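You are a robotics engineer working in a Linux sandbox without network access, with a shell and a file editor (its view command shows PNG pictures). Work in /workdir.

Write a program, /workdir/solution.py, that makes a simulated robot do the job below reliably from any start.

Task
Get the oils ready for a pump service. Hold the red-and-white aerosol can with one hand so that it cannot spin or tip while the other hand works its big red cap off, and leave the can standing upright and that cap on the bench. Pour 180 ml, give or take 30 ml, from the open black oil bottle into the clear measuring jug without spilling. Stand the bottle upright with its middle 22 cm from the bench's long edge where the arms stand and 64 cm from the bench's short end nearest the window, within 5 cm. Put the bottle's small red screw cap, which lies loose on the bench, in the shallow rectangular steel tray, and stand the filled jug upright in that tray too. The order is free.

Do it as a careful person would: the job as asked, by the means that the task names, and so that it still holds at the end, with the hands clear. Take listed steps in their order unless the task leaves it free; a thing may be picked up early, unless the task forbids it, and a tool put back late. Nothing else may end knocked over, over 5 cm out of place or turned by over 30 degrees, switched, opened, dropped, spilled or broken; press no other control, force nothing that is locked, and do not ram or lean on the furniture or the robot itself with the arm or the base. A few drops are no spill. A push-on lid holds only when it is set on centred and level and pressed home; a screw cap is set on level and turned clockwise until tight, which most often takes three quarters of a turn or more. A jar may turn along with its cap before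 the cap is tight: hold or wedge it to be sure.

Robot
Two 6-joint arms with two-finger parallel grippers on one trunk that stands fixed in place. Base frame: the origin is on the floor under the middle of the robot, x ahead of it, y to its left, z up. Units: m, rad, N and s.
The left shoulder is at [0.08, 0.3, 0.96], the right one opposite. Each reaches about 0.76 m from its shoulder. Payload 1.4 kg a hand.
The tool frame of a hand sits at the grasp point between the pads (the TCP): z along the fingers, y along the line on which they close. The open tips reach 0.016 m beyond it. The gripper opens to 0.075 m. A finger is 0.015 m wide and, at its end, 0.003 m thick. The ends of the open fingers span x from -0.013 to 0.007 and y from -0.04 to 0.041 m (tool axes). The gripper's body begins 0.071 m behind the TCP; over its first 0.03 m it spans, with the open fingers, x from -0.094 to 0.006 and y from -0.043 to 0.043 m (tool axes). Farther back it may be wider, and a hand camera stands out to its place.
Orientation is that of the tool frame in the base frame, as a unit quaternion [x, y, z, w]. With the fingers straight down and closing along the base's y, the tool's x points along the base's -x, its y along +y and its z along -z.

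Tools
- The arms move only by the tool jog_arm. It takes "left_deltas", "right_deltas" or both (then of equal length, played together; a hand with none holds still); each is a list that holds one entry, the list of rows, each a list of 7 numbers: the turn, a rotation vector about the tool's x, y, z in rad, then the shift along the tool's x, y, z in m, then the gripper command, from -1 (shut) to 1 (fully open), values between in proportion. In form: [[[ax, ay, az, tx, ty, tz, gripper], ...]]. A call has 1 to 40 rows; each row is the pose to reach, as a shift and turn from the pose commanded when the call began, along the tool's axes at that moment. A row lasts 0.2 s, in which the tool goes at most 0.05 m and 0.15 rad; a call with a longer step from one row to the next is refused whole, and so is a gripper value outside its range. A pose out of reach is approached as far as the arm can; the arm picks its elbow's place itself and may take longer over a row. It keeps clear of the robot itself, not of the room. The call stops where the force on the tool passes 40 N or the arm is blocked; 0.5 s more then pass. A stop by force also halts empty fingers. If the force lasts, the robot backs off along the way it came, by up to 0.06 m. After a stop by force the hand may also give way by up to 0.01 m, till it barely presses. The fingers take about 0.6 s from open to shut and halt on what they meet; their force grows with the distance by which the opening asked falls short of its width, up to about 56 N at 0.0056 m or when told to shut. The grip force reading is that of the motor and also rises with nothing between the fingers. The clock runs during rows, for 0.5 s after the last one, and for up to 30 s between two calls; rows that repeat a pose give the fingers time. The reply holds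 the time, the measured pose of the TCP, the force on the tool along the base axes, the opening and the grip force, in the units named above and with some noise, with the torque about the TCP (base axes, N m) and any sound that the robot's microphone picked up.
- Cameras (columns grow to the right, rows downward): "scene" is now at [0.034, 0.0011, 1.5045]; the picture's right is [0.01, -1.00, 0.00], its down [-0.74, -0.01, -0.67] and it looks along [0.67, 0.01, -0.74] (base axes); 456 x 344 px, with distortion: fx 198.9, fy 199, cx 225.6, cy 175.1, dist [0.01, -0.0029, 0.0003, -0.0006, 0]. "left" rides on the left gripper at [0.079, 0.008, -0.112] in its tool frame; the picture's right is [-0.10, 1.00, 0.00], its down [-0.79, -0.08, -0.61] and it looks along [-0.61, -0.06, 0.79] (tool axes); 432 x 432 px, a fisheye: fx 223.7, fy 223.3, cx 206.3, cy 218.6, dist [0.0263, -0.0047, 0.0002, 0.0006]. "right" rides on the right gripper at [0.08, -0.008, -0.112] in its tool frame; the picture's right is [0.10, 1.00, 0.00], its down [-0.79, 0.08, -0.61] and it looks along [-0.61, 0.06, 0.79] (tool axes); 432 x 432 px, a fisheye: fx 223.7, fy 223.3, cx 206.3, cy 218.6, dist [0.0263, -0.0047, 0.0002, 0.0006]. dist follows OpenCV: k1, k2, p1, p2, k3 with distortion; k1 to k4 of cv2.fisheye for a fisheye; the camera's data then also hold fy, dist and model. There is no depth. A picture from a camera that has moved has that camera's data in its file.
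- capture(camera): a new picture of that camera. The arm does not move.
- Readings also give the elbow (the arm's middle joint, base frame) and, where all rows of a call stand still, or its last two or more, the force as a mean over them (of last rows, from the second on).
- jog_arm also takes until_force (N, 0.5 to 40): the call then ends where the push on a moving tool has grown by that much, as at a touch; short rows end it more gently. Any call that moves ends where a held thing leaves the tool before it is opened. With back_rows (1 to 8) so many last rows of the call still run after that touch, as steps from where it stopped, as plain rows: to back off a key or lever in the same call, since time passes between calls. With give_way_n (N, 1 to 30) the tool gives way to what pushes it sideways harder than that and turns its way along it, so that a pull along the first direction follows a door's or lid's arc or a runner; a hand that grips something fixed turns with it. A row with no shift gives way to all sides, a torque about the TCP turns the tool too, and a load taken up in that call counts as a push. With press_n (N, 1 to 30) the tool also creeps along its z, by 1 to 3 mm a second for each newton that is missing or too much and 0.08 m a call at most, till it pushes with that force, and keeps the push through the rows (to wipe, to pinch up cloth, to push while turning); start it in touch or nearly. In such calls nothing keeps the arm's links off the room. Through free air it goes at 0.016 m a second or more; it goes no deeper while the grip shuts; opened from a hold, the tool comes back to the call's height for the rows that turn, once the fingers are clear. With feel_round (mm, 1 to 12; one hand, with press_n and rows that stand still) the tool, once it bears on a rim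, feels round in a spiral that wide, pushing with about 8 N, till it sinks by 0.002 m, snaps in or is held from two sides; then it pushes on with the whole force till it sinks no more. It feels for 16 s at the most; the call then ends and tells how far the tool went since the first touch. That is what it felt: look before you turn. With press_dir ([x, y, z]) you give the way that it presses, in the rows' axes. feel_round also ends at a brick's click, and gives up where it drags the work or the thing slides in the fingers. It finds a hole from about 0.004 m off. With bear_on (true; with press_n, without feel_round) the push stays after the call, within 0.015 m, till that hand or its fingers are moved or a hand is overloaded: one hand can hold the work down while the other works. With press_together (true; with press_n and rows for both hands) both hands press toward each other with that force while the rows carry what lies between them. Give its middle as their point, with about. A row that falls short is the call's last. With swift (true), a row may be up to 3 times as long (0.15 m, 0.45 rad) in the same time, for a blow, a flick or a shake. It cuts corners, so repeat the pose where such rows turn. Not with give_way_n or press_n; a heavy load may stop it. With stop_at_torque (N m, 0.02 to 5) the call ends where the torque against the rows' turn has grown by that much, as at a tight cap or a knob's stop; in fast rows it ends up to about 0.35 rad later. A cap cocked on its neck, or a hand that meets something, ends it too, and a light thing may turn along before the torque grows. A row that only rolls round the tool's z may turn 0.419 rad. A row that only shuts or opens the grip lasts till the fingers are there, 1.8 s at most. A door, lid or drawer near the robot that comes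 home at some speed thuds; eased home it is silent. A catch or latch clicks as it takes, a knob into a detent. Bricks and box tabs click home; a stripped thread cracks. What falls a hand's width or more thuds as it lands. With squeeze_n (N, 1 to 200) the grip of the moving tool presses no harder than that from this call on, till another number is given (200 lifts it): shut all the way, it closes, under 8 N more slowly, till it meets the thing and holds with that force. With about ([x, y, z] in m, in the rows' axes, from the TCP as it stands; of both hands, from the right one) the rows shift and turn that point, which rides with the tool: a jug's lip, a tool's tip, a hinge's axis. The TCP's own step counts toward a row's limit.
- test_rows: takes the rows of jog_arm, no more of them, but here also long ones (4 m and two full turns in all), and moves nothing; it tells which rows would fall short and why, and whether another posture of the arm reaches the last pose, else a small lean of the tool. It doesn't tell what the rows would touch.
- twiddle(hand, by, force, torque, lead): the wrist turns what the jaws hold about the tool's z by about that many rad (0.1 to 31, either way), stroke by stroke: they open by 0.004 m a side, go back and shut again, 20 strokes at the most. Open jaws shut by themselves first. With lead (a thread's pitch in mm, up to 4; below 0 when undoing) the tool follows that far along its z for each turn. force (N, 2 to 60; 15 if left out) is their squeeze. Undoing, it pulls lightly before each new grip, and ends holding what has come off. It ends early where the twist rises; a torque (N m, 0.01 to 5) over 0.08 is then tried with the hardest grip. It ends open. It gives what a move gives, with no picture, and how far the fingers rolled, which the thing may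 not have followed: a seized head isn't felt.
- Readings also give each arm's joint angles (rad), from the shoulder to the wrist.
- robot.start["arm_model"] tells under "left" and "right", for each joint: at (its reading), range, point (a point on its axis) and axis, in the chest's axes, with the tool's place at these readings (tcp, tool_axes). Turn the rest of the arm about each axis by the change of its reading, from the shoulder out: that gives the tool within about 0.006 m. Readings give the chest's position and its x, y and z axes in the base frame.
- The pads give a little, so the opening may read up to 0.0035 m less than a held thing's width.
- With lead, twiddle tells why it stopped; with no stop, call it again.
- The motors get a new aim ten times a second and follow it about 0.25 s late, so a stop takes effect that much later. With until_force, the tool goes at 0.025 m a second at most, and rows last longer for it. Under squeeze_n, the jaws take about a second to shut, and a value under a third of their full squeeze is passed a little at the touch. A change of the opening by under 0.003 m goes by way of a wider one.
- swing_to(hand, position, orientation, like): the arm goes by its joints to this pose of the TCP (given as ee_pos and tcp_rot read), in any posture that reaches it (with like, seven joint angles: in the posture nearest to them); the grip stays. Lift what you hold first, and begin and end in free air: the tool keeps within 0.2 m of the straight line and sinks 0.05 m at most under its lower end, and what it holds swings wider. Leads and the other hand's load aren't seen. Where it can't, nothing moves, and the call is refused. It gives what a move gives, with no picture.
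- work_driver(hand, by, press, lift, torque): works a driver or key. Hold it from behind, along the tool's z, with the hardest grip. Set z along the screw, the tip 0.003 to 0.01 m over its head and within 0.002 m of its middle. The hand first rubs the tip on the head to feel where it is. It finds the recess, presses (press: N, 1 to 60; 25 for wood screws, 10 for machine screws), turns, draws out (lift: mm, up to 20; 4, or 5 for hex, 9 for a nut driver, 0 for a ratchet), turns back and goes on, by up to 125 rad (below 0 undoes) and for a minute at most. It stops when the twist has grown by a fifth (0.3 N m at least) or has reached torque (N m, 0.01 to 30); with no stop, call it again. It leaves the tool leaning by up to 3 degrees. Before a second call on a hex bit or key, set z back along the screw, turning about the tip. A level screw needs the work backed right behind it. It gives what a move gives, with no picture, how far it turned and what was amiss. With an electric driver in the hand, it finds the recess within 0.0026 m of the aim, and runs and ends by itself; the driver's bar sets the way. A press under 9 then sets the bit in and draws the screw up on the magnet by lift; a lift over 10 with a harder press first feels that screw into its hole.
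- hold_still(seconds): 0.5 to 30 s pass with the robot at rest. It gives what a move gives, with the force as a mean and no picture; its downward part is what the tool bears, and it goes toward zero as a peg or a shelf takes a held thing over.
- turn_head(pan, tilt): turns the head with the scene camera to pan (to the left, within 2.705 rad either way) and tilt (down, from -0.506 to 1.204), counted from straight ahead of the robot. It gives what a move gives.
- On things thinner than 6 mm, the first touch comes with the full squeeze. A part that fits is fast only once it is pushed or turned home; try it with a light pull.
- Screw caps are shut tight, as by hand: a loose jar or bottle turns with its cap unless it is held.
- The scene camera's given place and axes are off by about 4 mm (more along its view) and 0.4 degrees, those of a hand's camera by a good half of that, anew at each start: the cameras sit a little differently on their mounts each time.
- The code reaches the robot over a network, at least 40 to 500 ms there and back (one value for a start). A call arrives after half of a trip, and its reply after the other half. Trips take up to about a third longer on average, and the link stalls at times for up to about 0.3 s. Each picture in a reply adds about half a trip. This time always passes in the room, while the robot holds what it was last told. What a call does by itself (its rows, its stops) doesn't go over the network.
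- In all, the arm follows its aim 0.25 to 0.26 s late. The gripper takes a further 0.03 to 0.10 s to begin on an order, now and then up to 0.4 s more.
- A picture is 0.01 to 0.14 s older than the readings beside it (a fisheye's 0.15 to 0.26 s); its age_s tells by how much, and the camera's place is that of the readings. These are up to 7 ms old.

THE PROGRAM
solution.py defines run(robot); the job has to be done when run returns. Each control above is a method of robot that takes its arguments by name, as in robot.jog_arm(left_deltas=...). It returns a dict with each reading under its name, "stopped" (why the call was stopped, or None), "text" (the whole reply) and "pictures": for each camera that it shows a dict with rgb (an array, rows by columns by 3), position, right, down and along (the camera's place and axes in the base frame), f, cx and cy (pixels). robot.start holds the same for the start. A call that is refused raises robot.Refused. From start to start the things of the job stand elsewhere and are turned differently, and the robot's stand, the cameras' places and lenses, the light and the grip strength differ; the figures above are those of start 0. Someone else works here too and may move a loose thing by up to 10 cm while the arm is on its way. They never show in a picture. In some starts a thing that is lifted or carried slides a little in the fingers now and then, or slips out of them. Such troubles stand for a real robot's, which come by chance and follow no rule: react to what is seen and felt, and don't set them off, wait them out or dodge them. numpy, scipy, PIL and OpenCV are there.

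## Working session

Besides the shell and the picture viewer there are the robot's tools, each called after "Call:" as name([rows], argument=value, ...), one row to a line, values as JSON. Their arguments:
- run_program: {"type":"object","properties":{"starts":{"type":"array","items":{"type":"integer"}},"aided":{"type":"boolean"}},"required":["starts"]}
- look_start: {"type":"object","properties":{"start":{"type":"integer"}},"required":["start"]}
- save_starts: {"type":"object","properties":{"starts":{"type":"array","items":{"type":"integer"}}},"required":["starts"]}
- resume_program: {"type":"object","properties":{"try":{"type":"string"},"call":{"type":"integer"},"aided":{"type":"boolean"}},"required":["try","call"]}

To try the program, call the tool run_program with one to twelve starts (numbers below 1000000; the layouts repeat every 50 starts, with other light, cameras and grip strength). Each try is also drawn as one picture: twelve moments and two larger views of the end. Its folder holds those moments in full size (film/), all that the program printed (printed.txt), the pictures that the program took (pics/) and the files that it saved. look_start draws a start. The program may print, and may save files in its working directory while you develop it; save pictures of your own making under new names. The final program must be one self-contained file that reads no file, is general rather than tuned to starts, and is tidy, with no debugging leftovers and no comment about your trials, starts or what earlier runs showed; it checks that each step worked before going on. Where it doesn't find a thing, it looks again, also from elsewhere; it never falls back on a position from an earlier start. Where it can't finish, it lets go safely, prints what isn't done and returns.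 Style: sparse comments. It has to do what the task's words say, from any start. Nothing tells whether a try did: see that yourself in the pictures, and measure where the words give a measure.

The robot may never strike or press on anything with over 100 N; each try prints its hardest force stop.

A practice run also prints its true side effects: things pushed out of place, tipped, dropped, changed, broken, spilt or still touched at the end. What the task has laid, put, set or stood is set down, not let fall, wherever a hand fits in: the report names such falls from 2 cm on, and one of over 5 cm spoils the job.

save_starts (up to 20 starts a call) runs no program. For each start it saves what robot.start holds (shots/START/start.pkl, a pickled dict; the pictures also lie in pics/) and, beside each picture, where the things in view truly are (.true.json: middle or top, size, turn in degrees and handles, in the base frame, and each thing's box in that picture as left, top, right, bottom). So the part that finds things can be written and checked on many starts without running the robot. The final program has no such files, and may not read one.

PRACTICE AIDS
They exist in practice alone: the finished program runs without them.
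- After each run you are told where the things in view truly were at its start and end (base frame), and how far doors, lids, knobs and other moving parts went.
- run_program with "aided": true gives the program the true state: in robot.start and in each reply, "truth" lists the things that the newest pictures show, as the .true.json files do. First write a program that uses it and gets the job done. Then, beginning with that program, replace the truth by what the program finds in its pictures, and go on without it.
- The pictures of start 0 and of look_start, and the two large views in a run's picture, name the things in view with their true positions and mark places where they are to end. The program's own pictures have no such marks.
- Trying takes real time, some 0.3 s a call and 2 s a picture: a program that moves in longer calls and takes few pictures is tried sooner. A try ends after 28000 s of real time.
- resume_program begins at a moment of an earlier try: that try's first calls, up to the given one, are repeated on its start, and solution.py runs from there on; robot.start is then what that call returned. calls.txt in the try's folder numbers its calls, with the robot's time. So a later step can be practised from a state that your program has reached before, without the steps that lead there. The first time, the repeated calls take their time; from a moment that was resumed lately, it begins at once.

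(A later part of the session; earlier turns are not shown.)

```bash
cd /workdir; cat dev/src/k_job.py
```

```text
# ---------------------------------------------------------------- the job

TARGET_ML = 180
WINDOW = -1.35


class Job(Handler):
    def __init__(self, robot):
        super().__init__(robot)
        self.failures, self.blind_spots = Counter(), []
        self.can_home, self.can_away = None, False

    # The can

    def can_places(self):
        spots, distance = spots_round(self.things['can'].at if self.can_home is None else self.can_home, [0.015, 0.03])
        crowding = np.maximum(0.13 - np.linalg.norm(spots - self.goal, axis=1), 0)
        frames, merit = frames_at(spots, -0.3 * distance - 0.6 * crowding, np.array([0, -0.2, 0.2]))
        return frames, merit - merit.max() - 0.02 * np.abs(bearing(frames[:, :3, 0]))

    def pull_room(self, side, frames, grasps):
        """For each frame of the can and each grasp on its cap, the room that a hand has to come in and pull."""
        pulls, axes = frames[:, None] @ grasps.poses, frames[:, None, :3, 2]
        paths = np.stack([moved(pulls, -grasps.ways @ np.swapaxes(frames[:, :3, :3], 1, 2)), pulls, moved(pulls, 0.1 * axes)], 2).reshape(-1, 3, 4, 4)
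        score = Space(self.standing(self.things['can']) + self.clutter).rate(side, paths, hand_balls(OPEN))
        return np.where(slack(ik(side, paths)).min(1) > 0.15, score, -1).reshape(pulls.shape[:2])

    def meetings(self, holder, hold, *places):
        """Frames on a grid of x, y, z and lean at which both hands reach the can, and the room that they have there."""
        sign, grip = -np.sign(BASE[holder.side][1]), np.linalg.inv(hold)
        x, y, z, lean, azimuth = grid(*places, np.arange(1.25, 2.05, 0.15)).T
        frames = pose(np.c_[x, sign * y, z], turn(2, sign * azimuth) @ turn(1, lean) @ turn(2, -bearing(grip[:3, 2])))
        frames = frames[slack(ik(holder.side, frames @ grip)) > 0.2]
        score = self.space(holder, self.things['can']).rate(holder.side, frames[:, None] @ grip, laden('can', hold, 2 * CAN_R))
        frames, score = frames[score > 0.005], score[score > 0.005]
        score = np.minimum(score, self.pull_room(self.other(holder).side, frames, cap_grasps(hold)).max(1, initial=-1))
        return frames[score > 0.005], score[score > 0.005]

    def bench_meetings(self, holder, hold, start):
        """Places where the can stands while its cap is pulled, and to which a straight way leads just above the bench."""
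        frames, score = self.meetings(holder, hold, self.edge + np.arange(0.05, 0.21, 0.025), np.arange(-0.24, 0.1, 0.03), [BENCH_Z], [0])
        steps = offset(start, moved(frames @ np.linalg.inv(hold), CARRY * UP))
        paths = nudged(start, steps[:, None] * np.linspace(0, 1, 9)[1:, None])
        score = np.minimum(score, self.space(holder, self.things['can']).rate(holder.side, paths, laden('can', hold, 2 * CAN_R)))
        merit = np.minimum(score, 0.03) - 0.03 * np.linalg.norm(steps[:, :3], axis=1) - 0.2 * np.maximum(self.edge + 0.08 - frames[:, 0, 3], 0)
        return frames[score > 0.008], merit[score > 0.008]

    def present_can(self, holder):
        """Stands the held can where the other hand reaches its cap; with no such place, holds it above the things."""
        def places():
            return self.bench_meetings(holder, holder.hold, holder.aim)

        if len(places()[0]):
            return self.lower(holder, self.bring(holder, places))
        frames, score = self.meetings(holder, holder.hold, np.arange(0.26, 0.5, 0.04), [-0.14, -0.08, -0.02, 0.04], np.arange(0.87, 1.08, 0.04), [0.15, 0.3, 0.45])
        if not len(frames):
            raise Cramped('no room for both hands at the can')
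        score -= 0.1 * np.maximum(self.edge + 0.06 - frames[:, 0, 3], 0) + 0.04 * frames[:, 2, 3] - 0.02 * frames[:, 2, 2]
        note('meet', score.max(), frames[score.argmax(), :3, 3])  #D
        self.travel(holder, frames[score.argmax()] @ np.linalg.inv(holder.hold))
        holder.settle(0.003)
        self.check_hold(holder, [holder], 0.003)

    def sight_cap(self, holder, puller):
        """The held can's frame, with its cap where the other hand's camera sees it; the distance is trusted less than the direction."""
        sight, frame, cues = Sight(self.snap(puller)), holder.pose @ holder.hold, CUES['can'][:1]

        def merit(x, sharp):
            return sight.match(cues, moved(frame, x), sharp)[0] - 0.005 * dot(x, x) / 0.006 ** 2

        shift, ahead = climb(merit, np.zeros(3), [0.006] * 3, 0.006), heading(bearing(puller.aim[:3, 2]))
        note('cap seen', shift, told2(sight, cues, moved(frame, shift[None])))  #D
        if Find(holder.held, *sight.match(cues, moved(frame, shift[None]), 0.001)[:, 0]).quality < LEAST['big cap']:
            raise Trouble('the big cap was not seen on the can')
        return moved(frame, shift - 0.6 * (shift @ ahead) * ahead)

    def pull_cap(self, holder, puller):
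        can, grasps, rest = holder.pose @ holder.hold, cap_grasps(holder.hold), holder.aim
        k = (self.pull_room(puller.side, can[None], grasps)[0] + grasps.merit).argmax()
        grasp, way, axis = grasps.poses[k], can[:3, :3] @ grasps.ways[k], can[:3, 2]
        puller.opening = puller.clearance = OPEN
        self.travel(puller, moved(can @ grasp, -way))
        puller.way = way @ puller.aim[:3, :3]
        for back in (0.5, 0):
            puller.settle()
            puller.wait(1)
            puller.slide(moved(self.sight_cap(holder, puller) @ grasp, -back * way))
        puller.settle(0.003, 1)
        self.snap(puller)  #D
        puller.jaws(0.)
        note('closed', 'big cap', puller.width)  #D
        if abs(puller.width - grasps.width) > grasps.tolerance:
            raise Trouble('the fingers missed the big cap')

        def span():
            return (puller.pose - holder.pose)[:3, 3] @ axis

        before, puller.lost, puller.slid = span(), False, 0.
        for _ in range(5):
            puller.slide(moved(puller.aim, 0.03 * axis), 0.005)
            holder.slide(moved(holder.aim, -0.02 * axis) if span() - before < 0.015 else rest, 0.005)
            if span() - before > 0.06:
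                break
        if span() - before < 0.05 or abs(puller.width - grasps.width) > 0.012 or not holder.gripping:
            raise Trouble('the big cap did not come off')
        holder.held.kind = 'open can'
        puller.held = self.things['big cap'] = Thing('big cap', can[:3, 3])
        puller.hold = np.linalg.inv(moved(grasp, -BIG_CAP_FOOT * UP))
        puller.way = (0.02 * grasps.ways[k] / np.linalg.norm(way) - 0.07 * UP) @ grasp[:3, :3]
        self.snap(puller)  #D
        puller.slide(moved(puller.aim, -way), 0.015)

    def put_can_back(self):
        if holder := self.holder('can'):
            self.park(self.other(holder))
            self.place(holder, self.can_places)
            self.can_away = False
            self.park(holder)

    def take_can(self, need):
        """Waits for the other steps to clear the bench, unless the can itself is in the bottle's way."""
        can, grips, sides = self.things['can'], can_grips(), SIDES[::-1]

        def usable(arm, k):
            return self.bench_meetings(arm, np.linalg.inv(grips.poses[k]), moved(can.frame @ grips.poses[k], CARRY * UP))[1].max(initial=-1) + 0.012

        self.clear_doubts()
        on_bench = self.choose_grip(can, grips, sides, need + 0.004, usable)
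        if not on_bench and not self.failures[self.uncap] and apart(can.at, self.goal) > 0.1:
            raise Cramped('no room to pull the cap on the bench yet')
        return self.pick(can, grips, sides, need, on_bench and usable)

    def uncap(self, need):
        can = self.things['can']
        if can.kind == 'can':
            self.put_can_back()
            holder = self.take_can(need)
            self.can_home, self.can_away = can.at.copy() if self.can_home is None else self.can_home, True
            self.present_can(holder)
            self.pull_cap(holder, self.other(holder))
        if puller := self.holder('big cap'):
            self.place(puller, lambda: self.free_places(puller.held, puller))
            self.park(puller)
        if self.can_away and not self.holder('can'):
            self.pick(can, can_grips(), SIDES[::-1], need, self.usable(can, can_grips(), self.can_places, 0.02))
        self.put_can_back()

    # The bottle

    def bottle_places(self):
        spots, distance = spots_round(self.goal, [0.013, 0.025])
        return frames_at(spots, -0.45 * distance, AZIMUTHS)

    def turn_bottle(self, need):
        """Lifts the bottle by its neck and stands it where a hand can take it by its narrow side."""
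        bottle, right, grips, necks = self.things['bottle'], self.arms['right'], bottle_grips(), neck_grips()
        spots = np.vstack([spots_round(centre, [0.04, 0.08])[0] for centre in (bottle.at, self.goal)])
        spots = spots[spots[:, 0] > self.edge + 0.08]
        frames, merit = frames_at(spots, -0.08 * np.linalg.norm(spots - bottle.at, axis=1), AZIMUTHS[::2])
        space, paths = self.space(right, bottle), approaches(frames @ grips.poses[1], frames[:, :3, :3] @ grips.ways[1])
        ease = np.minimum(space.rate('right', paths, hand_balls(OPEN)), space.gap(apply(frames, skin('bottle')), 0)) + merit
        best = np.argsort(-ease)[:40]
        options = np.concatenate([frames[best], frames[best] @ pose([0, 0, 0], turn(2, np.pi))]), np.tile(ease[best] - 0.04, 2)
        arm = self.holder('bottle') or self.pick(bottle, necks, ('right',), need, self.usable(bottle, necks, lambda: options, 0.01))
        self.place(arm, lambda: options)

    def take_bottle(self, need):
        bottle, arm = self.things['bottle'], self.holder('bottle')
        if arm and arm.width > 0.045 and arm.slid < SLIDE:
            return arm
        self.clear_doubts()
        if arm or self.choose_grip(bottle, bottle_grips(), ('right',), need + 0.003) is None:
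            self.turn_bottle(need)
        return self.pick(bottle, bottle_grips(), ('right',), need - 0.003)

    def pour_poses(self, arm, azimuth, sense, tilts):
        """Tool poses that tip the held bottle over its broad side, with the mouth above the jug."""
        tool = np.linalg.inv(arm.hold)
        tool = pose([0, 0, 0], turn(2, -np.pi * (tool[0, 2] < 0))) @ tool
        across = sense * heading(azimuth + np.pi / 2)
        upright = np.cos(np.minimum(tilts, np.pi / 2))[:, None]
        mouth = self.things['jug'].at + (JUG_H + 0.075 + 0.165 * upright ** 2) * UP - (0.024 + 0.1 * np.maximum(1 - tilts[:, None] / 0.8, 0)) * across
        R = turn(2, azimuth) @ turn(0, -sense * tilts)
        return pose(mouth - R @ (MOUTH * UP), R) @ tool

    def plan_pour(self, arm, watcher):
        """Which way the bottle is tipped, and from where the other hand's camera watches the level."""
        tilts, jug = np.radians([0, 25, 50, 70, 90, 107]), self.things['jug']
        options = grid(AZIMUTHS - np.pi, [1, -1])
        paths = np.array([self.pour_poses(arm, azimuth, sense, tilts) for azimuth, sense in options])
        score = Space(self.standing() + self.clutter).rate(arm.side, paths, arm.hand(), 0.02)
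        score += Space(self.standing(jug) + self.clutter).rate(arm.side, paths, arm.hand(), 0.05)
        poses, sight = self.vantages(watcher, jug.at + 0.02 * UP, AZIMUTHS, [0.28, 0.32], [0.36, 0.45], 0.33)
        poor = [WINDOW] + [azimuth for at, azimuth in self.blind_spots if apart(at, jug.at) < 0.02]
        glare = np.exp(-np.square(wrap(bearing(poses[:, None, :3, 2]) - poor) / 0.5)).max(1)
        sight -= np.tile([0, 0.004, 0.004, 0.008], len(AZIMUTHS)) + 0.025 * glare
        good = np.argsort(-sight)[:40]
        poses, sight, best = poses[good], sight[good], (0, None)
        for k in np.argsort(-score):
            if score[k] + sight[0] <= best[0]:
                break
            centres, radii = arm_balls(arm.side, ik(arm.side, paths[k]), arm.hand())
            swept = Space([], (centres.reshape(-1, 3), np.tile(radii, len(tilts))))
            watch = np.minimum(sight, swept.rate(watcher.side, poses[:, None], watcher.hand(), 0.05))
            if min(score[k], watch.max()) > 0.005 and score[k] + watch.max() > best[0]:
                best = score[k] + watch.max(), (*options[k], poses[watch.argmax()])
        note('pour plan', best[0], best[1] and best[1][:2], best[1] and best[1][2][:3, 3], best[1] and bearing(best[1][2][:3, 2]))  #D
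        return best[1]

    def shift_jug(self, need):
        """Stands the jug in the open, where both arms reach it."""
        jug, grips, left = self.things['jug'], jug_grips(), self.arms['left']
        spots = self.free_places(jug, left)
        self.pick(jug, grips, ('left',), need, self.usable(jug, grips, lambda: spots, 0.025))
        self.place(left, lambda: self.free_places(jug, left))

    def line_up(self, arm, watcher, need):
        """Brings the bottle beside the jug, above its rim, and the watching hand to its post; gives the way to tip."""
        jug = self.things['jug']
        for glance in GLANCES:
            self.clear_doubts(jug)
            watcher.opening = OPEN
            plan = self.plan_pour(arm, watcher)
            if plan is None:
                self.shift_jug(need)
                continue
            azimuth, sense, post = plan
            ready = self.pour_poses(arm, azimuth, sense, np.zeros(1))[0]
            raised = moved(arm.aim, (ready - arm.aim)[2, 3] * UP)
            self.park(watcher)
            if slack(ik(arm.side, raised)) > 0:
                self.travel(arm, raised)
                self.check_hold(arm, [arm], 0.004)
            self.travel(arm, ready)
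            self.overlook(watcher, jug.middle, bearing(post[:3, 2]) + glance)
            if self.review(watcher, jug):
                self.travel(watcher, post)
                return azimuth, sense
        raise Trouble('the jug is not where it was seen')

    def pour(self, arm, need):
        watcher, jug = self.other(arm), self.things['jug']
        azimuth, sense = self.line_up(arm, watcher, need)
        tilt, levels, feet = 0., [], []

        def tip(end, step):
            nonlocal tilt
            start, tilt = tilt, end
            tilts = np.linspace(start, end, 2 + int(abs(end - start) / step))[1:]
            arm.play(self.pour_poses(arm, azimuth, sense, np.radians(tilts)), self.weight(arm.held))

        def watch():
            view = self.snap(watcher)
            if not Sight(view, view.covers).bears_out(jug):
                jug.sure = False
                self.blind_spots.append((jug.at.copy(), bearing(watcher.aim[:3, 2])))
                raise Trouble('the jug is not where it was seen')
            return view

        def gauge():
            band = oil_band(watch(), jug.at, max(jug.oil, 0.002) + 0.009)
            if band:
                feet.append(band[0])
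                jug.oil = band[1] - np.median(feet)
            elif jug.oil > 0.012:
                jug.sure = False
                raise Trouble('the jug was lost from sight while pouring')
            levels.append((self.now['clock'], self.poured))
            note('pour', self.now['clock'], tilt, self.poured)  #D

        def fill():
            del levels[:]
            gauge()
            while True:
                (then, was), (now, level) = levels[-3:][0], levels[-1]
                rate = max(level - was, 0) / max(now - then, 0.1)
                if level + rate * (0.3 + 0.18 * (now - then)) > TARGET_ML - 3 or tilt > 112:
                    return tilt
                wanted = np.clip((TARGET_ML - level) / 4, 7, 18)
                tip(tilt + (np.clip((wanted - rate) / 8, 0, 1) if level else 2 if tilt < 86 else 1), 1.1)
                gauge()

        try:
            arm.settle(0.004, 2)
            watch()
            for end, step in ((55, 3), (72, 2)):
                self.check_hold(arm, [None, watcher], 0.004)
                tip(end, step)
                arm.settle(0.003, 2)
            self.check_hold(arm, [None, watcher], 0.004)
            tip(76, 2)
            for _ in range(3):
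                reached = fill()
                tip(74, 5)
                arm.wait(5)
                gauge()
                if self.poured > TARGET_ML - 12 or reached > 112:
                    break
                tip(reached - 2, 2)
        finally:
            if arm.gripping:
                tip(min(tilt, 70), 6)
                tip(0, 4)
        self.park(watcher)

    def fill_jug(self, need):
        self.pour(self.take_bottle(need), need)
        if self.poured < TARGET_ML - 22:
            raise Trouble('too little oil came out')

    def stand_bottle(self, need):
        bottle, necks = self.things['bottle'], neck_grips()
        arm = self.holder('bottle') or self.pick(bottle, necks, ('right',), need, self.usable(bottle, necks, self.bottle_places, 0.01))
        self.place(arm, self.bottle_places)
        self.park(arm)

    # The tray

    def tray_places(self, along, across):
        spots = apply(self.things['tray'].frame, grid(np.r_[along, np.negative(along)], across, [TRAY_FLOOR]))
        return frames_at(spots, np.zeros(len(spots)), AZIMUTHS)

    def stow(self, name, grips, places, need):
        thing, arm, tray = self.things[name], self.holder(name), self.things['tray']
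        if arm is None:
            tray.sure = False
            self.clear_doubts(tray)
            arm = self.pick(thing, grips, ('left',), need, self.usable(thing, grips, places, 0.025))
        self.place(arm, places)
        thing.sure = False
        self.clear_doubts()

    def stow_cap(self, need):
        """If the left hand has no room to take the cap even once the bottle is done with, the cap or the jug is moved first."""
        cap, grips, left, right = self.things['small cap'], small_cap_grips(), self.arms['left'], self.arms['right']

        def places():
            return self.tray_places([0.058], [-0.022, 0, 0.022])

        if not self.holder('small cap'):
            self.clear_doubts()
            self.park(right)
            if self.choose_grip(cap, grips, ('left',), need + 0.004, self.usable(cap, grips, places, 0.025)) is None:
                if not self.failures[self.stow_cap]:
                    raise Cramped('no room to take the small cap yet')
                spots = self.free_places(cap, left)
                relay = (cap, grips, ('right',), need, self.usable(cap, grips, lambda: spots, 0.025))
                if self.choose_grip(*relay):
                    self.pick(*relay)
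                elif apart(cap.at, self.things['jug'].at) < 0.2:
                    self.shift_jug(need)
        if right.held is cap:
            self.place(right, lambda: self.free_places(cap, left))
            self.park(right)
        self.stow('small cap', grips, places, need)

    def stow_jug(self, need):
        self.stow('jug', jug_grips(), lambda: self.tray_places([0.02, 0.026], [0]), need)

    # The whole

    def undone(self):
        """The steps that are still open, with their names and the things that they take in hand."""
        things, held = self.things, self.holder
        filled = self.poured >= TARGET_ML - 22
        steps = [(self.stow_cap, 'putting the small cap in the tray', ('small cap',), self.in_tray(things['small cap'], 0.01)),
                 (self.uncap, 'taking the cap off the can', ('can', 'big cap'), things['can'].kind == 'open can' and not self.can_away),
                 (self.fill_jug, 'pouring the oil', () if filled else ('bottle',), filled),
                 (self.stand_bottle, 'standing the bottle in its place', ('bottle',), apart(things['bottle'].at, self.goal) < 0.036),
                 (self.stow_jug, 'standing the jug in the tray', ('jug',), self.in_tray(things['jug'], 0.04))]
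        return [(step, name, any(map(held, takes))) for step, name, takes, done in steps if not done or any(map(held, takes))]

    def attempt(self, action, *arguments):
        """Runs an action and gives its trouble, if any, once the hands are safe again."""
        try:
            action(*arguments)
        except (Trouble, self.robot.Refused) as trouble:
            note('TROUBLE', trouble, [f.name for f in traceback.extract_tb(trouble.__traceback__)])  #D
            if action != self.recover:
                any(self.attempt(self.recover) is None for _ in range(3))
            return trouble

    def inspect(self):
        for thing in self.standing():
            thing.sure = False
        self.clear_doubts()

    def work(self):
        """Takes the open steps in turn; one that fails waits for the others and is tried with less clearance."""
        failures, cramped, inspected = self.failures, Counter(), False
        waits = {self.stand_bottle: {self.fill_jug}, self.stow_jug: {self.fill_jug, self.stow_cap}}
        for _ in range(40):
            steps = {step: busy for step, _, busy in self.undone() if failures[step] < 6}
            steps = [(not busy, failures[step], i, step) for i, (step, busy) in enumerate(steps.items())
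                     if not waits.get(step, set()) & set(steps) or (busy and step == self.stow_jug)]
            if not steps:
                if inspected:
                    return
                self.attempt(self.inspect)
                inspected = True
                continue
            step, inspected = min(steps)[-1], False
            self.alarms.clear()
            note('==', step.__name__)  #D
            trouble = self.attempt(step, 0.008 - 0.004 * min(cramped[step], 3))
            failures[step] += trouble is not None
            cramped[step] += isinstance(trouble, Cramped)
            if trouble is None:
                cramped.clear()
            if failures[step] >= 6 and not self.empty_hands():
                return

    def rise(self):
        for arm in self.arms.values():
            arm.follow([fk(arm.side, ik(arm.side, arm.aim) - np.outer(np.linspace(0.05, 0.75, 13), np.eye(6)[1]))])
            self.park(arm)

    def empty_hands(self):
        self.attempt(self.put_can_back)
        for arm in self.arms.values():
            if arm.held is not None:
                self.attempt(self.place, arm, lambda: self.free_places(arm.held, arm))
            self.attempt(self.park, arm)
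        return all(arm.held is None for arm in self.arms.values())


def run(robot):
    job = Job(robot)
    trouble = job.attempt(job.rise) or job.attempt(job.survey) and job.attempt(job.survey)
    if trouble:
        print(f'Nothing is done: {trouble}.')
        return
    job.work()
    job.empty_hands()
    for _, name, _ in job.undone():
        print(f'Not done: {name}.')
    for name, thing in job.things.items():
        if not thing.sure:
            print(f'Not seen standing in its place at the end: the {name}.')
    print(f'The jug holds about {job.poured:.0f} ml.')
```

```bash
cd /workdir; cat dev/src/f_see.py
```

```text
# ---------------------------------------------------------------- recognising things by their outlines

def logs(view):
    return np.moveaxis(np.log(view.rgb + 8), -1, 0)


def redness(view):
    r, g, b = logs(view)
    return np.clip((r - g - 0.6 * np.abs(g - b) - 0.15) / 0.6, 0, 1)


def darkness(view):
    return np.clip((5.2 - np.log(view.rgb.max(-1) + 8)) / 1.3, 0, 1)


def brightness(view):
    return np.log(view.rgb.mean(-1) + 8)


def against_clutter(view, image, floor, share):
    """The fine detail of an image, and a scale that grows where there is much of it."""
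    detail = image - masked_blur(image, view.free, 4)
    return detail, np.sqrt(floor ** 2 + share * blur(detail ** 2, 5))


def sheen(view):
    return np.divide(*against_clutter(view, brightness(view), 0.04, 4))


def pinkness(view):
    r, g, b = logs(view)
    return np.divide(*against_clutter(view, r - g - 0.5 * (g - b), 0.015, 2))


def greenness(view):
    """The green tint that is left once the picture's colour cast is taken out."""
    r, g, b = logs(view)
    green, terms = g - (r + b) / 2, np.stack([np.ones_like(g), r - b, (r - b) ** 2, g], -1)
    use = lit = (view.free > 0) & (g > 4) & (g < 5.4)
    for _ in range(3):
        tint = np.clip(green - terms @ np.linalg.lstsq(terms[use], green[use], rcond=None)[0], -0.06, 0.06)
        use = lit & (np.abs(tint) < 0.03)
    return tint / against_clutter(view, blur(tint, 1), 0.01, 3)[1]


def oiliness(view):
    r, g, b = logs(view)
    amber = 0.3 * r + 0.7 * g - b
    return np.clip((amber - np.median(amber[view.free > 0]) - 0.04) / 0.25, 0, 1)


@dataclass
class Cue:
    """Short pieces of line on a thing along which a channel of the picture steps (an outline) or stands out (a stripe)."""
    channel: object
    contrast: float
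    weight: float
    points: np.ndarray
    steps: np.ndarray
    breadth: np.ndarray
    faces: np.ndarray = None
    either_way: bool = False


def pieces(starts, edges, step=0.012):
    counts = np.ceil(np.linalg.norm(edges, axis=1) / step).astype(int)
    k = np.repeat(np.arange(len(edges)), counts)
    part = np.concatenate([np.arange(n) + 0.5 for n in counts])
    steps = edges[k] / counts[k, None]
    return k, starts[k] + part[:, None] * steps, steps


def outline(channel, contrast, weight, sections, breadth=1e-6, joined=()):
    """The outline of a solid made of stacked sections: its edges between a face toward the eye and one away.

    Where an end (0 the lower, -1 the upper) is joined to more of the thing, only its near side shows.
    """
    rings = np.array([section(*s) for s in sections])
    along, up = np.roll(rings, -1, 1) - rings, np.diff(rings, axis=0)
    sides = np.cross(along[:-1] + along[1:], up + np.roll(up, -1, 1))
    sides /= np.linalg.norm(sides, axis=-1, keepdims=True)
    faces = np.concatenate([0 * sides[:1] - UP, sides, 0 * sides[:1] + UP])
    outward = (faces[:-1] + faces[1:]) / 2
    for end in joined:
        outward[end], faces[end] = faces[end], 0
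    starts, edges, outward, one, other = (np.concatenate(parts).reshape(-1, 3) for parts in (
        (rings, rings[:-1]), (along, up), (outward, sides), (faces[:-1], sides), (faces[1:], np.roll(sides, 1, 1))))
    k, points, steps = pieces(starts, edges)
    return Cue(channel, contrast, weight, points, steps, breadth * outward[k], np.array([one[k], other[k]]))


def stripe(channel, contrast, weight, curves, outward=0., upward=0.):
    curves = np.asarray(curves)
    _, points, steps = pieces(curves[:, :-1].reshape(-1, 3), np.diff(curves, axis=1).reshape(-1, 3))
    return Cue(channel, contrast, weight, points, steps, outward * heading(bearing(points)) + upward * UP)


def loop(*shape):
    ring = section(*shape)
    return [np.vstack([ring, ring[:1]])]


def round_sections(*radii_and_heights):
    return [(0, 0, r, z) for r, z in radii_and_heights]


def cap_cue(weight, foot, joined=()):
    return outline(redness, 1, weight, round_sections((0.0325, foot), (0.0325, foot + 0.042), (0.029, foot + BIG_CAP_H)), joined=joined)


def band_cue(weight):
    return outline(redness, 1, weight, round_sections((CAN_R, 0.004), (CAN_R, 0.016)), joined=(0, -1))


JUG_MARKS = stripe(pinkness, 0.8, 0.7, [(JUG_INNER + JUG_TAPER * z) * heading(np.linspace(-1.65, -1.35, 5)) + z * UP
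                                        for z in (0.038, 0.068, 0.096, 0.122)], upward=0.002)
TRAY_WALL, TRAY_RIM = (loop(TRAY_X - 0.007, TRAY_Y - 0.007, 0.008, z) for z in (0.011, TRAY_H))
FAR_TRAY = [stripe(sheen, -0.8, 0.6, TRAY_WALL, upward=0.009), stripe(sheen, 0.6, 0.15, TRAY_RIM),
            outline(sheen, 0.6, 0.25, [(TRAY_X - 0.012, TRAY_Y - 0.012, 0.008, z) for z in (0.002, 0.003)])]
JUG_HANDLE = stripe(greenness, 0.7, 0.3, [[(0.093, 0, 0.04), (0.091, 0, 0.125)]], outward=0.004)
CUES = {
    'can': [cap_cue(0.65, BIG_CAP_FOOT, [0]), band_cue(0.35)],
    'open can': [band_cue(0.6),
                 replace(outline(brightness, 0.3, 0.4, round_sections((CAN_R, 0.02), (CAN_R, 0.128), (0.028, 0.14), (0.016, 0.149))), either_way=True)],
    'big cap': [cap_cue(1, 0)],
    'small cap': [outline(redness, 1, 1, round_sections((0.0196, 0), (0.0196, 0.0195), (0.018, 0.022)))],
    'bottle': [outline(darkness, 0.7, 1, [(0.037, 0.006, 0.019, 0), (0.0393, 0.008, 0.019, 0.006), (0.0393, 0.008, 0.019, 0.1525), (0.027, 0.005, 0.019, 0.167),
                                          (0.0075, 0.002, 0.019, 0.186), (0, 0, 0.0165, 0.198), (0, 0, 0.0165, 0.2115)])],
    'jug': [stripe(sheen, 0.6, 0.35, loop(0, 0, 0.044, 0.003, 40), outward=0.004),
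            outline(greenness, 0.7, 0.26, round_sections((0.049, 0), (0.06, JUG_H))),
            stripe(sheen, 0.5, 0.14, loop(0, 0, 0.058, JUG_H, 48)),
            stripe(brightness, 0.06, 0.15, loop(0, 0, 0.044, 0.003, 40), outward=0.004),
            outline(sheen, -0.5, 0.1, round_sections((0.045, 0.01), (0.055, 0.14)))],
    'tray': [stripe(brightness, -0.25, 0.7, TRAY_WALL, upward=0.009), stripe(brightness, 0.2, 0.3, TRAY_RIM)],
}


def cues_of(thing):
    if thing.oil < 0.004:
        return CUES[thing.kind]
    oil = round_sections((JUG_INNER, JUG_FLOOR), (JUG_INNER + JUG_TAPER * thing.oil, JUG_FLOOR + thing.oil))
    return [outline(oiliness, 0.6, 0.7, oil, 0.001)] + [replace(cue, weight=0.75 * cue.weight) for cue in CUES['jug'][1:3]]


YAWS = {'bottle': AZIMUTHS[:24:4], 'tray': AZIMUTHS[:24:2]}
JUG_TURNS = np.arange(96) * np.pi / 48
PITCH = {'can': 0.01, 'open can': 0.008, 'big cap': 0.01, 'small cap': 0.008, 'bottle': 0.014, 'jug': 0.004, 'tray': 0.008}


@dataclass
class Find:
    thing: Thing
    score: float
    share: float

    @property
    def quality(self):
        return self.score / max(self.share, 0.4)


class Sight:
    """A view with the parts left out that other things may cover."""

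    def __init__(self, view, covers=()):
        self.view, self.free, self.maps = view, view.without(covers), {}

    def cues(self, thing):
        return FAR_TRAY if thing.kind == 'tray' and not self.view.fisheye else cues_of(thing)

    def channel(self, function, sigma):
        if (function, sigma) not in self.maps:
            image = masked_blur(function(self.view).astype(np.float32), self.free, sigma)
            self.maps[function, sigma] = np.where(self.free > 0, image, np.nan)
        return self.maps[function, sigma]

    def evidence(self, cue, frames, spread):
        """For each frame, the share of the cue that is borne out, and the share that is in view."""
        view, local = self.view, (np.linalg.inv(frames) @ self.view.T).astype(np.float32)
        eyes = local[:, :3, 3]
        chosen = np.ones((len(frames), len(cue.points)), bool)
        if cue.faces is not None:
            chosen = np.not_equal(*(eyes @ face.T > (face * cue.points).sum(1) for face in cue.faces))
        i, k = np.nonzero(chosen)
        ray = cue.points.astype(np.float32)[k] - eyes[i]
        across = np.cross(cue.steps.astype(np.float32)[k], ray)
        size, distance = np.sqrt(dot(across, across)) + 1e-12, np.sqrt(dot(ray, ray))
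        pixels = max(1., round(2 * spread * view.f[0] / np.linalg.norm(eyes, axis=1).mean()) / 2)
        lean = dot(across, cue.breadth.astype(np.float32)[k]) / size
        reach = np.abs(lean) + distance * (pixels * (1 if cue.faces is not None else 2) / view.f[0])
        across *= (np.copysign(reach, lean) / size)[:, None]
        ray, across = (np.einsum('nj,nji->ni', v, local[i, :3, :3]) for v in (ray, across))
        image = self.channel(cue.channel, 0.7 * pixels)
        inner, outer = (sample(image, view.lens(ray + sign * across)) for sign in (-1, 1))
        response = inner - outer if cue.faces is not None else sample(image, view.lens(ray)) - (inner + outer) / 2
        response = np.abs(response) if cue.either_way else response
        length, seen = size / distance ** 2, np.isfinite(response)
        total = np.bincount(i, length, len(frames)) + 1e-9
        return np.array([np.bincount(i[seen], share, len(frames)) / total for share in (length[seen] * np.tanh(response[seen] / cue.contrast), length[seen])])

    def match(self, cues, frames, spread):
        """How well things at these frames fit the picture, and how much of them is in view."""
        parts = np.array_split(frames, 1 + len(frames) // 1500)
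        return np.hstack([sum(cue.weight * self.evidence(cue, part, spread) for cue in cues) for part in parts])

    def refine(self, thing, spread=0.004, lift=0.):
        """The best fit near a thing's place. With lift, the error that the camera's place may have, it is drawn to that place."""
        cues, start = self.cues(thing), np.r_[thing.at, thing.yaw]
        pull = 0.004 / np.square(lift * np.array([1.2, 1.2, 1, 7])) if lift else np.zeros(4)

        def merit(x, sharp):
            return self.match(cues, standing(x), sharp)[0] - np.square(x - start) @ pull

        x = climb(merit, start, [spread, spread, lift, 25 * spread * (thing.kind in YAWS)], spread)
        return Find(replace(thing, at=x[:3], yaw=x[3]), *self.match(cues, standing(x[None]), 0.001)[:, 0])

    def search(self, thing, places, count=3):
        """The best fits of a thing among places on the bench, best first."""
        yaws, spread, finds = YAWS.get(thing.kind, [thing.yaw]), 0.6 * PITCH[thing.kind], []
        trials = np.c_[np.repeat(places, len(yaws), 0), np.tile(yaws, len(places))]
        score = self.match(self.cues(thing)[:3 if thing.kind == 'jug' else 1], standing(trials), spread)[0]
        for _ in range(count):
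            x = trials[score.argmax()]
            score[np.linalg.norm(trials[:, :3] - x[:3], axis=1) < 0.025] = -1
            finds.append(self.refine(replace(thing, at=x[:3], yaw=x[3]), spread))
        return sorted(finds, key=lambda find: -find.score)

    def bears_out(self, thing):
        """A quick test that a thing fits at its place, and no better anywhere that it may have been moved to."""
        def best(steps):
            score, share = self.match(self.cues(thing), moved(thing.frame, steps), 0.002)
            return (score / np.maximum(share, 0.4)).max()

        near, steps = best(grid(*[np.linspace(-0.009, 0.009, 5)] * 2, [-0.003, 0, 0.003])), grid(*[np.arange(-0.11, 0.11, 0.006)] * 2, [0])
        return near > 0.36 or near > max(0.19, best(steps[np.abs(np.linalg.norm(steps, axis=1) - 0.07) < 0.04]) - 0.03)

    def jug_turn(self, at):
        """How well the jug's marks and handle fit each of the turns it may have."""
        frames = pose(at, turn(2, JUG_TURNS))
        marks = [self.match([JUG_MARKS], moved(frames, lift * UP), 0.002)[0] for lift in np.linspace(-0.006, 0.006, 9)]
        score = np.max(marks, 0) + self.match([JUG_HANDLE], frames, 0.002)[0]
        return score - np.median(score)


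def climb(merit, start, sigma, spread):
    """Cross-entropy search, which sharpens the pictures as it closes in."""
    rng, x, scatter = np.random.default_rng(0), np.array(start, float), np.diag(np.square(sigma))
    for sharp in np.geomspace(spread, 0.0007, 8).tolist() + [0.0007] * 3:
        trials = rng.multivariate_normal(x, scatter, 100)
        best = trials[np.argsort(-merit(trials, sharp))[:12]]
        scatter, x = 0.25 * scatter + 0.75 * (best - x).T @ (best - x) / 12, best.mean(0)
    return x


def standing(x):
    return pose(x[..., :3], turn(2, x[..., 3]))


def border(view, lines, inward):
    """How much brighter the picture is just inside each line than just outside it."""
    grey = blur(brightness(view), 0.5)
    inner, outer = (sample(grey, view.project(lines + sign * inward)) for sign in (1, -1))
    seen = view.inside(lines + inward) & view.inside(lines - inward)
    return np.array([np.median(step[ok]) if ok.sum() > 10 else 0. for step, ok in zip(inner - outer, seen)])


def first_border(places, steps, least):
    strong = np.flatnonzero(steps > least)
    if not len(strong):
        raise Trouble("the bench's edges were not found")
    weights = np.maximum(steps - 0.5 * steps[strong[0]:strong[0] + 20].max(), 0) * (np.abs(np.arange(len(steps)) - strong[0]) < 25)
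    return places @ weights / weights.sum()


def bench_edge(view):
    """The x of the bench's long edge next to the robot."""
    xs = np.arange(0.6, 0.2, -0.001)
    return first_border(xs, border(view, grid(xs, np.arange(-0.6, 0.3, 0.01), [BENCH_Z]).reshape(len(xs), -1, 3), np.array([0.004, 0, 0])), 0.25)


def bench_end(view, edge):
    """The y of the bench's short end on the right, where the window is."""
    ys = np.arange(-0.55, -1.05, -0.001)
    lines = grid(ys, edge + np.arange(0.02, 0.5, 0.01), [BENCH_Z]).reshape(len(ys), -1, 3)[..., [1, 0, 2]]
    return first_border(ys, border(view, lines, np.array([0, 0.006, 0])), 0.1)
```

```bash
cd /workdir; cat dev/src/d_plan.py dev/src/g_gauge.py dev/src/z_debug.py; cat dev/lg.sh dev/sum.sh; ls runs | tail -15
```

```text
# ---------------------------------------------------------------- planning

OUT_OF_REACH = {side: [] for side in SIDES}


def body_gap(points):
    """The distance to the plate that the arms stand on, to their feet and to the head's mast."""
    x, y, z = np.moveaxis(points, -1, 0)
    plate = np.hypot(np.maximum(x - 0.17, 0), np.maximum(z - 0.88, 0)) + np.minimum(np.maximum(x - 0.17, z - 0.88), 0)
    feet = np.sqrt((x - 0.06) ** 2 + (np.abs(y) - 0.3) ** 2 + np.maximum(z - 0.97, 0) ** 2) - 0.07
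    return np.min([plate, feet, np.hypot(x + 0.05, y) - 0.06], 0)


class Space:
    """What an arm has to keep clear of."""

    def __init__(self, things, other_arm=None):
        self.things, self.other_arm = things, other_arm

    def gap(self, centres, radii):
        gaps = [(thing.gap(centres) - radii).min(-1) for thing in self.things] + [np.ones(centres.shape[:-2])]
        if self.other_arm is not None:
            points, sizes = self.other_arm
            for group in (sizes == 0, sizes > 0):
                distance, nearest = cKDTree(points[group]).query(centres, distance_upper_bound=0.15)
                gaps.append((distance - np.r_[sizes[group], 0][nearest] - radii).min(-1) - 0.008)
        return np.min(gaps, 0)

    def clearance(self, side, q, centres, radii):
        gaps = [self.gap(centres, radii), (body_gap(centres) - radii)[..., 3:].min(-1)]
        return np.min(gaps + [0.3 * (np.abs(q - posture).max(-1) - 0.1) for posture in OUT_OF_REACH[side]], 0)

    def rate(self, side, paths, hand, enough=0.04):
        """For each path of tool poses: its clearance, with a little added for joints far from their ends."""
        q = ik(side, paths)
        free = slack(q).min(-1)
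        score = np.full(len(paths), -1.)
        for part in np.array_split(np.flatnonzero(free > 0.04), 1 + q.size // 3000):
            if len(part):
                gap = self.clearance(side, q[part], *arm_balls(side, q[part], hand)).min(-1)
                score[part] = np.minimum(gap, enough) + 0.04 * (np.minimum(free[part], 0.3) - 0.3)
        return score

    def route(self, side, start, goal, hand, carrying):
        """Tool poses from start to goal: straight and as low as may be when carrying, else by the joints."""
        margin, lowest = (0.022, 0.012) if carrying else (0.035, 0.035)

        def leg(a, b):
            if carrying:
                return line(a, b)
            qa, qb = ik(side, a), ik(side, b)
            n = int(max(np.abs(qb - qa).sum() / 0.13, np.abs(qb - qa)[:3].max() / 0.06)) + 1
            return fk(side, qa + np.outer(np.arange(1, n + 1) / n, qb - qa))

        def room(poses):
            q = ik(side, poses)
            centres, radii = arm_balls(side, q, hand)
            gap = np.minimum(self.clearance(side, q, centres, radii), ((centres[..., 2] - radii).min(-1) - BENCH_Z) * margin / lowest)
            return np.where(slack(q) > -0.03, gap, -1)

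        def detours():
            yield []
            rng, whole = np.random.default_rng(0), offset(start, goal)
            for aside in [-0.03, 0.03, -0.06, 0.06, -0.1, 0.1] * carrying:
                yield [moved(nudged(start, whole / 2), aside * heading(bearing(whole) + np.pi / 2))]
            for z in np.arange(min(start[2, 3], goal[2, 3]) + lowest, 1.26, lowest):
                yield [moved(T, (z - T[2, 3]) * UP) for T in (start, goal) if T[2, 3] < z - 0.005]
            for spread in np.linspace(0.3, 1.3, 150):
                yield [moved(nudged(start, whole * (t + spread * rng.uniform(-0.3, 0.3))), spread * rng.uniform([-0.15, -0.15, 0], [0.12, 0.15, 0.3])) for t in (0, 1)]

        ends = np.array([start, goal])
        at_ends, best = room(ends), (-1, None)
        for vias in detours():
            if vias and (room(np.array(vias)) < 0).any():
                continue
            stops = [start, *vias, goal]
            legs = [leg(a, b) for a, b in zip(stops, stops[1:])]
            path = np.concatenate(legs)
            away = np.linalg.norm(path[:, None, :3, 3] - ends[:, :3, 3], axis=-1)
            short = (room(path) - np.minimum((at_ends - 0.003 + 0.2 * away).min(-1), margin)).min()
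            if short > best[0]:
                best = short, legs
            if short >= 0:
                break
        if best[0] < -0.014:
            raise Cramped('no free way for the arm')
        return best[1]



# ---------------------------------------------------------------- the oil's level

GLARE = np.log(190)


def millilitres(depth):
    low, high = JUG_INNER, JUG_INNER + JUG_TAPER * depth
    return 1e6 * np.pi * depth * (low * low + low * high + high * high) / 3


def oil_band(view, at, most):
    """The heights of the foot and the top of the amber band on the jug's near wall, looked for up to a given depth."""
    step = 0.00025
    heights = np.arange(-0.016, most + 0.016, step)[:, None, None]
    around = heading(bearing(view.eye - at) + np.linspace(-0.75, 0.75, 41))
    wall = view.project(at + (JUG_INNER + JUG_TAPER * heights) * around + (JUG_FLOOR + heights) * UP)
    r, g, b = (sample(np.ascontiguousarray(channel), wall) for channel in logs(view))

    def rise(image):
        slope = np.gradient(cv2.GaussianBlur(image, (1, 0), 0, sigmaY=4), step, axis=0)
        return np.sort(slope, axis=1)[:, 6:-6].mean(1)

    heights, up, down = heights.ravel(), rise(g - b + 1.5 * np.maximum(g, GLARE)), -rise(r - b + 2 * (r - g))
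    foot = np.argmax(up * (np.abs(heights - 0.001) < 0.007))
    top = np.argmax(down * (heights > heights[foot] + 0.003) * (heights < heights[foot] + most))
    note('gauge', heights[foot] * 1e3, heights[top] * 1e3, up[foot], down[top])  #D
    return (heights[foot], heights[top]) if up[foot] > 25 and down[top] > 25 else None


import pickle, traceback, time
LOG, TRUTH, JOB = [], {}, []
HALF = {'can': .081, 'open can': .081, 'big cap': .023, 'small cap': .011, 'bottle': .1115, 'jug': .0725, 'tray': .011}


def show(a):
    if isinstance(a, (tuple, list)): return '(' + ' '.join(map(show, a)) + ')'
    if isinstance(a, np.ndarray): return '[' + ' '.join('%.1f' % (1000 * v) for v in a.ravel()) + ']'
    return '%.4g' % a if isinstance(a, float) else str(a)


def note(*a):
    open('log.txt', 'a').write(' '.join(map(show, a)) + '\n')


def told(find):
    kind = find.thing.kind; t = TRUTH.get(kind.replace('open ', '')); s = '%.2f/%.2f' % (find.quality, find.share)
    if t is None: return s + show(find.thing.at)
    per = {'jug': 2 * np.pi, 'bottle': np.pi, 'tray': np.pi}.get(kind)
    return s + '<%.0f %.0f %.0f%s>' % (*(1e3 * (find.thing.at + HALF[kind] * UP - t[:3])), ' %.0fd' % np.degrees(wrap(find.thing.yaw - t[3], per)) if per else '')


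def told2(sight, cues, frames):
    return '%.2f/%.2f' % tuple(sight.match(cues, frames, 0.001)[:, 0])


def note_move(arm, part):
    now, s = arm.job.now, arm.side
    e = offset(arm.pose, arm.aim) * [1, 1, 1, .0573, .0573, .0573]
    who = [f.name for f in traceback.extract_stack()[-8:-4]]
    LOG.append(dict(kind='move', side=s, commands=ik(s, part), q=ik(s, arm.read), load=arm.load, held=arm.held and arm.held.kind, hold=arm.hold, clock=now['clock'], who=who, opening=arm.opening, force=now[s + '_force'], torque=now[s + '_wrist_torque']))
    note('   ~', s[0] + 'S' * (traceback.extract_stack()[-3].name == 'swing'), who[-2] + '.' + who[-1], now['clock'], arm.pose[:3, 3], 'e', e, 'F', now[s + '_force'], 'w', arm.width, now['stopped'] or '', now.get('heard') or '')
    if now['stopped']: note('STOP', now['stopped'], now['text'][:300])
    if now.get('heard'): note('HEARD', now['heard'])


def note_view(job, camera, reply, view):
    seen = {}; tag = '.'.join(f.name for f in traceback.extract_stack()[-4:-2])
    for t in reply.get('truth', []):
        if t['name'].startswith('front'): TRUTH['edge'], TRUTH['end'] = t['top'][0] - .125, t['top'][1] - .73
        if 'centre' not in t or 'size' not in t: continue
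        k = {'motor oil bottle': 'bottle', 'measuring jug': 'jug', 'penetrating oil can': 'can', 'steel parts tray': 'tray'}.get(t['name'])
        if t['name'] == 'lid': k = 'big cap' if t['size'][0] > .05 else 'small cap'
        if k is None: continue
        yaw = np.radians(t['yaw'])
        seen[k] = TRUTH[k] = np.r_[np.array(t['centre']) - (k == 'jug') * .012 * heading(yaw), yaw, t.get('tilt', 0)]
    LOG.append(dict(kind='view', camera=camera, tag=tag, picture=reply['pictures'][camera], T=view.T, truth=dict(TRUTH), seen=seen, clock=job.now['clock'], now={k: v for k, v in job.now.items() if k not in ('pictures', 'text', 'truth')},
                    x=job.calibration.x.copy(), things={k: (t.kind, t.at.copy(), t.yaw, t.oil) for k, t in job.things.items()},
                    arms={s: dict(q=ik(s, a.pose), held=a.held and a.held.kind, hold=a.hold, width=a.width) for s, a in job.arms.items()}))
    held = [(a.held.kind, seen[k][:3] - apply(a.pose @ a.hold, HALF[k] * UP[None])[0], 'tilt', seen[k][4]) for a in job.arms.values() for k in seen if a.held is not None and a.held is job.things.get(k)]
    note('view', sum(e['kind'] == 'view' for e in LOG) - 1, camera, tag, *held)


plain_run = run


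def run(robot):
    try:
        plain_run(robot)
    except Exception:
        note('CRASH', traceback.format_exc()); print('CRASH')
    note('cpu', time.process_time())
    pickle.dump(LOG, open('log.pkl', 'wb'))
#!/bin/bash
# key lines of a run's log
grep -v '   ~' /workdir/runs/$1/log.txt | grep -E "${2:-^==|TROUBLE|STOP|HEARD|CRASH|NOT FOUND|^closed|^place|^review .|^spot|^meet|register failed|^cpu|^edges|Error}" | cut -c1-${3:-170}
#!/bin/bash
# events of a batch
cd /workdir; for r in runs/$1_*; do echo "# $r"; grep -E "^(TROUBLE|STOP|SHORT|DRIFT|DEEPER|RESTS|NOT|CRASH|SWING|review .|register failed|HEARD [^p])" $r/log.txt | cut -c1-${2:-130} | uniq -c; done
032_start6
032_start7
032_start8
033_start14
033_start15
033_start19
033_start20
033_start22
033_start25
033_start26
033_start28
033_start29
033_start3
033_start30
033_start32
```

```bash
cd /workdir; dev/lg.sh runs/033_start22 'TROUBLE|==|register failed|NOT FOUND|review .*:|DEEPER|RESTS|closed|place|spot' | cut -c1-170 | head -90
```

```text
grep: /workdir/runs/runs/033_start22/log.txt: No such file or directory
```

```bash
cd /workdir; dev/lg.sh 033_start22 '^TROUBLE|^==|register failed|NOT FOUND|^review .*:|DEEPER|RESTS|^closed|^place|^spot jug' 200 | head -70
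```

```text
== stow_cap
closed small cap 0.0384
place small cap 0.01459 [522.6 395.5 782.0]
== uncap
closed can 0.0651
place can 0.02352 [418.6 -60.0 780.0]
closed big cap 0.0639
place big cap -0.007183 [403.6 66.2 780.0]
place open can 0.03587 [391.3 -143.2 780.0]
== fill_jug
closed bottle 0.0571
== stand_bottle
place bottle 0.04 [563.6 -183.1 780.0]
place bottle 0.04 [563.6 -183.1 780.0]
== stow_jug
register failed
register failed
register failed
TROUBLE the jug is not where it was seen (attempt stow_jug stow pick)
== stow_jug
register failed
register failed
register failed
closed jug 0.0056
spot jug [-2.1 -0.1 2.2 -26.3 28.2] 0.64/1.19 [611.4 610.9 468.2]
place jug 0.01703 [460.4 342.1 782.0]
spot jug [-2.5 0.6 -2.0 -16.3 -13.8] 0.49/1.19 [455.0 423.6 347.5]
TROUBLE the jug did not come to stand (attempt stow_jug stow place set_down lower)
== stow_jug
place jug 0.01703 [460.4 342.1 782.0]
spot jug [-4.2 -0.3 -7.0 -5.8 -16.7] 0.50/1.19 [445.1 429.1 404.8]
```

```bash
cd /workdir; awk '/== stow_jug/{f=1} f' runs/033_start22/log.txt | grep -v '   ~' | cut -c1-150 | head -120
```

```text
== stow_jug
overlook 0 0.27 0.8
view 102 left seen.review
   match 0.3094
register [0.1 1.7 -0.3 -0.3 -0.2 0.1]
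   small cap 0.57/1.00<10 2 1> shift [2.2 -2.0 0.0] trust 0.5
   tray 0.66/1.00<6 3 0 -0d> shift [0.4 -1.2 0.0] trust 1
   jug 0.55/0.98<9 -3 1 -1d> shift [1.0 0.6 0.0] trust 0.5
review
grip jug 0.04 (left 108)
overlook -1.367 0.27 0.65
view 103 left pick.review
   match 0.1563
   match 0.1563
register failed
   jug 0.56/0.97<8 -4 1 -1d> shift [-0.5 0.1 0.0] trust 1
   big cap 0.56/1.00<7 -0 0> shift [0.5 -0.3 0.0] trust 0
view 104 scene pick.review
   far 0.26/1.00<7 0 0>
   open can 0.26/1.00<7 0 0> shift [-1.5 -0.5 0.0] trust 0
   bottle 0.62/0.86<6 -0 1 -5d> shift [-1.9 -0.2 0.0] trust 0
   small cap 0.65/1.00<11 4 1> shift [2.5 0.5 0.0] trust 0
   tray 0.45/1.00<5 11 0 -1d> shift [-1.5 7.8 0.0] trust 0
review
grip jug 0.04 (left 108)
view 105 left reach.confirm
   far 0.21/0.66<9 -4 1 -1d>
   jug 0.21/0.66<9 -4 1 -1d> shift [0.9 -0.5 0.0] trust 1
overlook 0 0.27 0.8
view 106 left seen.review
   match 0.3079
register [0.7 -0.5 -0.6 0.2 0.1 -0.1]
   bottle 0.63/0.78<9 -3 1 -1d> shift [1.2 -2.7 0.0] trust 0.5
   small cap 0.60/1.00<10 3 1> shift [1.1 -0.2 0.0] trust 0.5
   tray 0.58/0.62<11 -1 0 -1d> shift [4.8 -4.3 0.0] trust 0.5
   jug 0.48/0.97<9 -2 1 -1d> shift [1.3 1.2 0.0] trust 1
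   big cap 0.54/0.82<8 0 0> shift [1.8 0.3 0.0] trust 0.5
review
grip jug 0.04 (left 108)
overlook -1.167 0.27 0.8
view 107 left pick.review
   match 0.2433
register [0.3 -0.7 1.7 0.1 0.1 -0.1]
   jug 0.39/0.97<9 -1 1 -1d> shift [-0.2 0.9 0.0] trust 1
   big cap 0.56/1.00<8 1 0> shift [0.7 0.7 0.0] trust 0.5
view 108 scene pick.review
   far 0.26/1.00<7 0 0>
   open can 0.26/1.00<7 0 0> shift [-1.6 -0.4 0.0] trust 0
   bottle 0.62/0.86<6 -0 1 -5d> shift [-2.6 1.2 0.0] trust 0
   small cap 0.65/1.00<11 3 1> shift [1.7 0.2 0.0] trust 0
   tray 0.45/1.00<5 10 0 -1d> shift [-3.7 9.3 0.0] trust 0
review
grip jug 0.04 (left 108)
view 109 left reach.confirm
   far 0.22/0.66<11 -3 1 -1d>
   jug 0.21/0.69<12 -9 1 -1d> shift [2.7 -7.7 0.0] trust 1
overlook 0 0.27 0.8
view 110 left seen.review
   match 0.3032
register [0.7 -0.2 -0.6 0.2 0.1 -0.1]
   bottle 0.63/0.75<8 -3 1 -1d> shift [0.1 -1.4 0.0] trust 0.5
   small cap 0.59/1.00<10 3 1> shift [0.4 -0.4 0.0] trust 0.5
   tray 0.57/0.60<12 -2 0 -2d> shift [3.3 -2.8 0.0] trust 0.5
   jug 0.47/0.98<9 -3 1 -1d> shift [0.1 -1.3 0.0] trust 1
   big cap 0.55/0.71<7 0 0> shift [0.1 -0.2 0.0] trust 0.5
review
grip jug 0.04 (left 108)
overlook -1.367 0.27 0.65
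view 111 left pick.review
   match 0.1557
   match 0.1558
register failed
   jug 0.52/0.98<9 -2 1 -1d> shift [0.2 1.1 0.0] trust 1
   big cap 0.57/1.00<8 1 0> shift [0.2 0.7 0.0] trust 0
view 112 scene pick.review
   far 0.26/1.00<7 0 0>
   open can 0.26/1.00<7 0 0> shift [-1.6 -0.3 0.0] trust 0
   bottle 0.62/0.86<6 -0 1 -5d> shift [-2.5 1.9 0.0] trust 0
   small cap 0.65/1.00<11 4 1> shift [1.6 0.7 0.0] trust 0
   tray 0.45/1.00<5 11 0 -1d> shift [-5.6 11.2 0.0] trust 0
review
grip jug 0.04 (left 108)
view 113 left reach.confirm
   far 0.22/0.66<8 -4 1 -1d>
   jug 0.22/0.66<8 -4 1 -1d> shift [-1.0 -2.6 0.0] trust 1
overlook 0 0.27 0.8
view 114 left seen.review
   match 0.2938
register [0.7 -0.3 -0.5 0.2 0.1 -0.1]
   bottle 0.61/0.77<8 -2 1 -4d> shift [0.0 0.0 0.0] trust 0.5
   small cap 0.59/1.00<10 3 1> shift [0.3 -0.3 0.0] trust 0.5
   tray 0.57/0.60<12 -2 0 -2d> shift [1.7 -1.4 0.0] trust 0.5
   jug 0.48/0.97<9 -2 1 -1d> shift [-0.0 -0.7 0.0] trust 1
   big cap 0.56/0.71<8 0 0> shift [0.3 -0.2 0.0] trust 0.5
review
grip jug 0.04 (left 108)
overlook -0.7666 0.27 0.8
view 115 left pick.review
   match 0.321
register [-0.9 -1.6 1.6 0.2 0.0 -0.0]
   jug 0.54/0.98<9 -2 1 -1d> shift [-0.2 0.4 0.0] trust 1
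   big cap 0.51/1.00<8 1 0> shift [0.6 0.9 0.0] trust 0.5
view 116 scene pick.review
   far 0.27/1.00<7 0 0>
   open can 0.27/1.00<7 0 0> shift [-1.8 -0.2 0.0] trust 0
   bottle 0.62/0.86<6 -0 1 -5d> shift [-2.5 1.9 0.0] trust 0
   tray 0.43/0.80<5 10 0 -1d> shift [-6.5 11.2 0.0] trust 0
review
grip jug 0.04 (left 108)
view 117 left reach.confirm
   far 0.20/0.67<11 -7 1 -1d>
   jug 0.19/0.66<9 -2 1 -1d> shift [-0.2 -0.5 0.0] trust 1
overlook 0 0.27 0.8
view 118 left seen.review
   match 0.3028
register [0.7 -0.2 -0.5 0.1 0.0 -0.1]
   bottle 0.63/0.77<8 -2 1 0d> shift [-0.3 0.0 0.0] trust 0.5
   small cap 0.60/1.00<10 3 1> shift [0.1 -0.0 0.0] trust 0.5
   tray 0.56/0.59<12 -1 0 -1d> shift [0.7 -0.4 0.0] trust 0.5
   jug 0.47/0.98<9 -3 1 -1d> shift [-0.1 -0.7 0.0] trust 1
```

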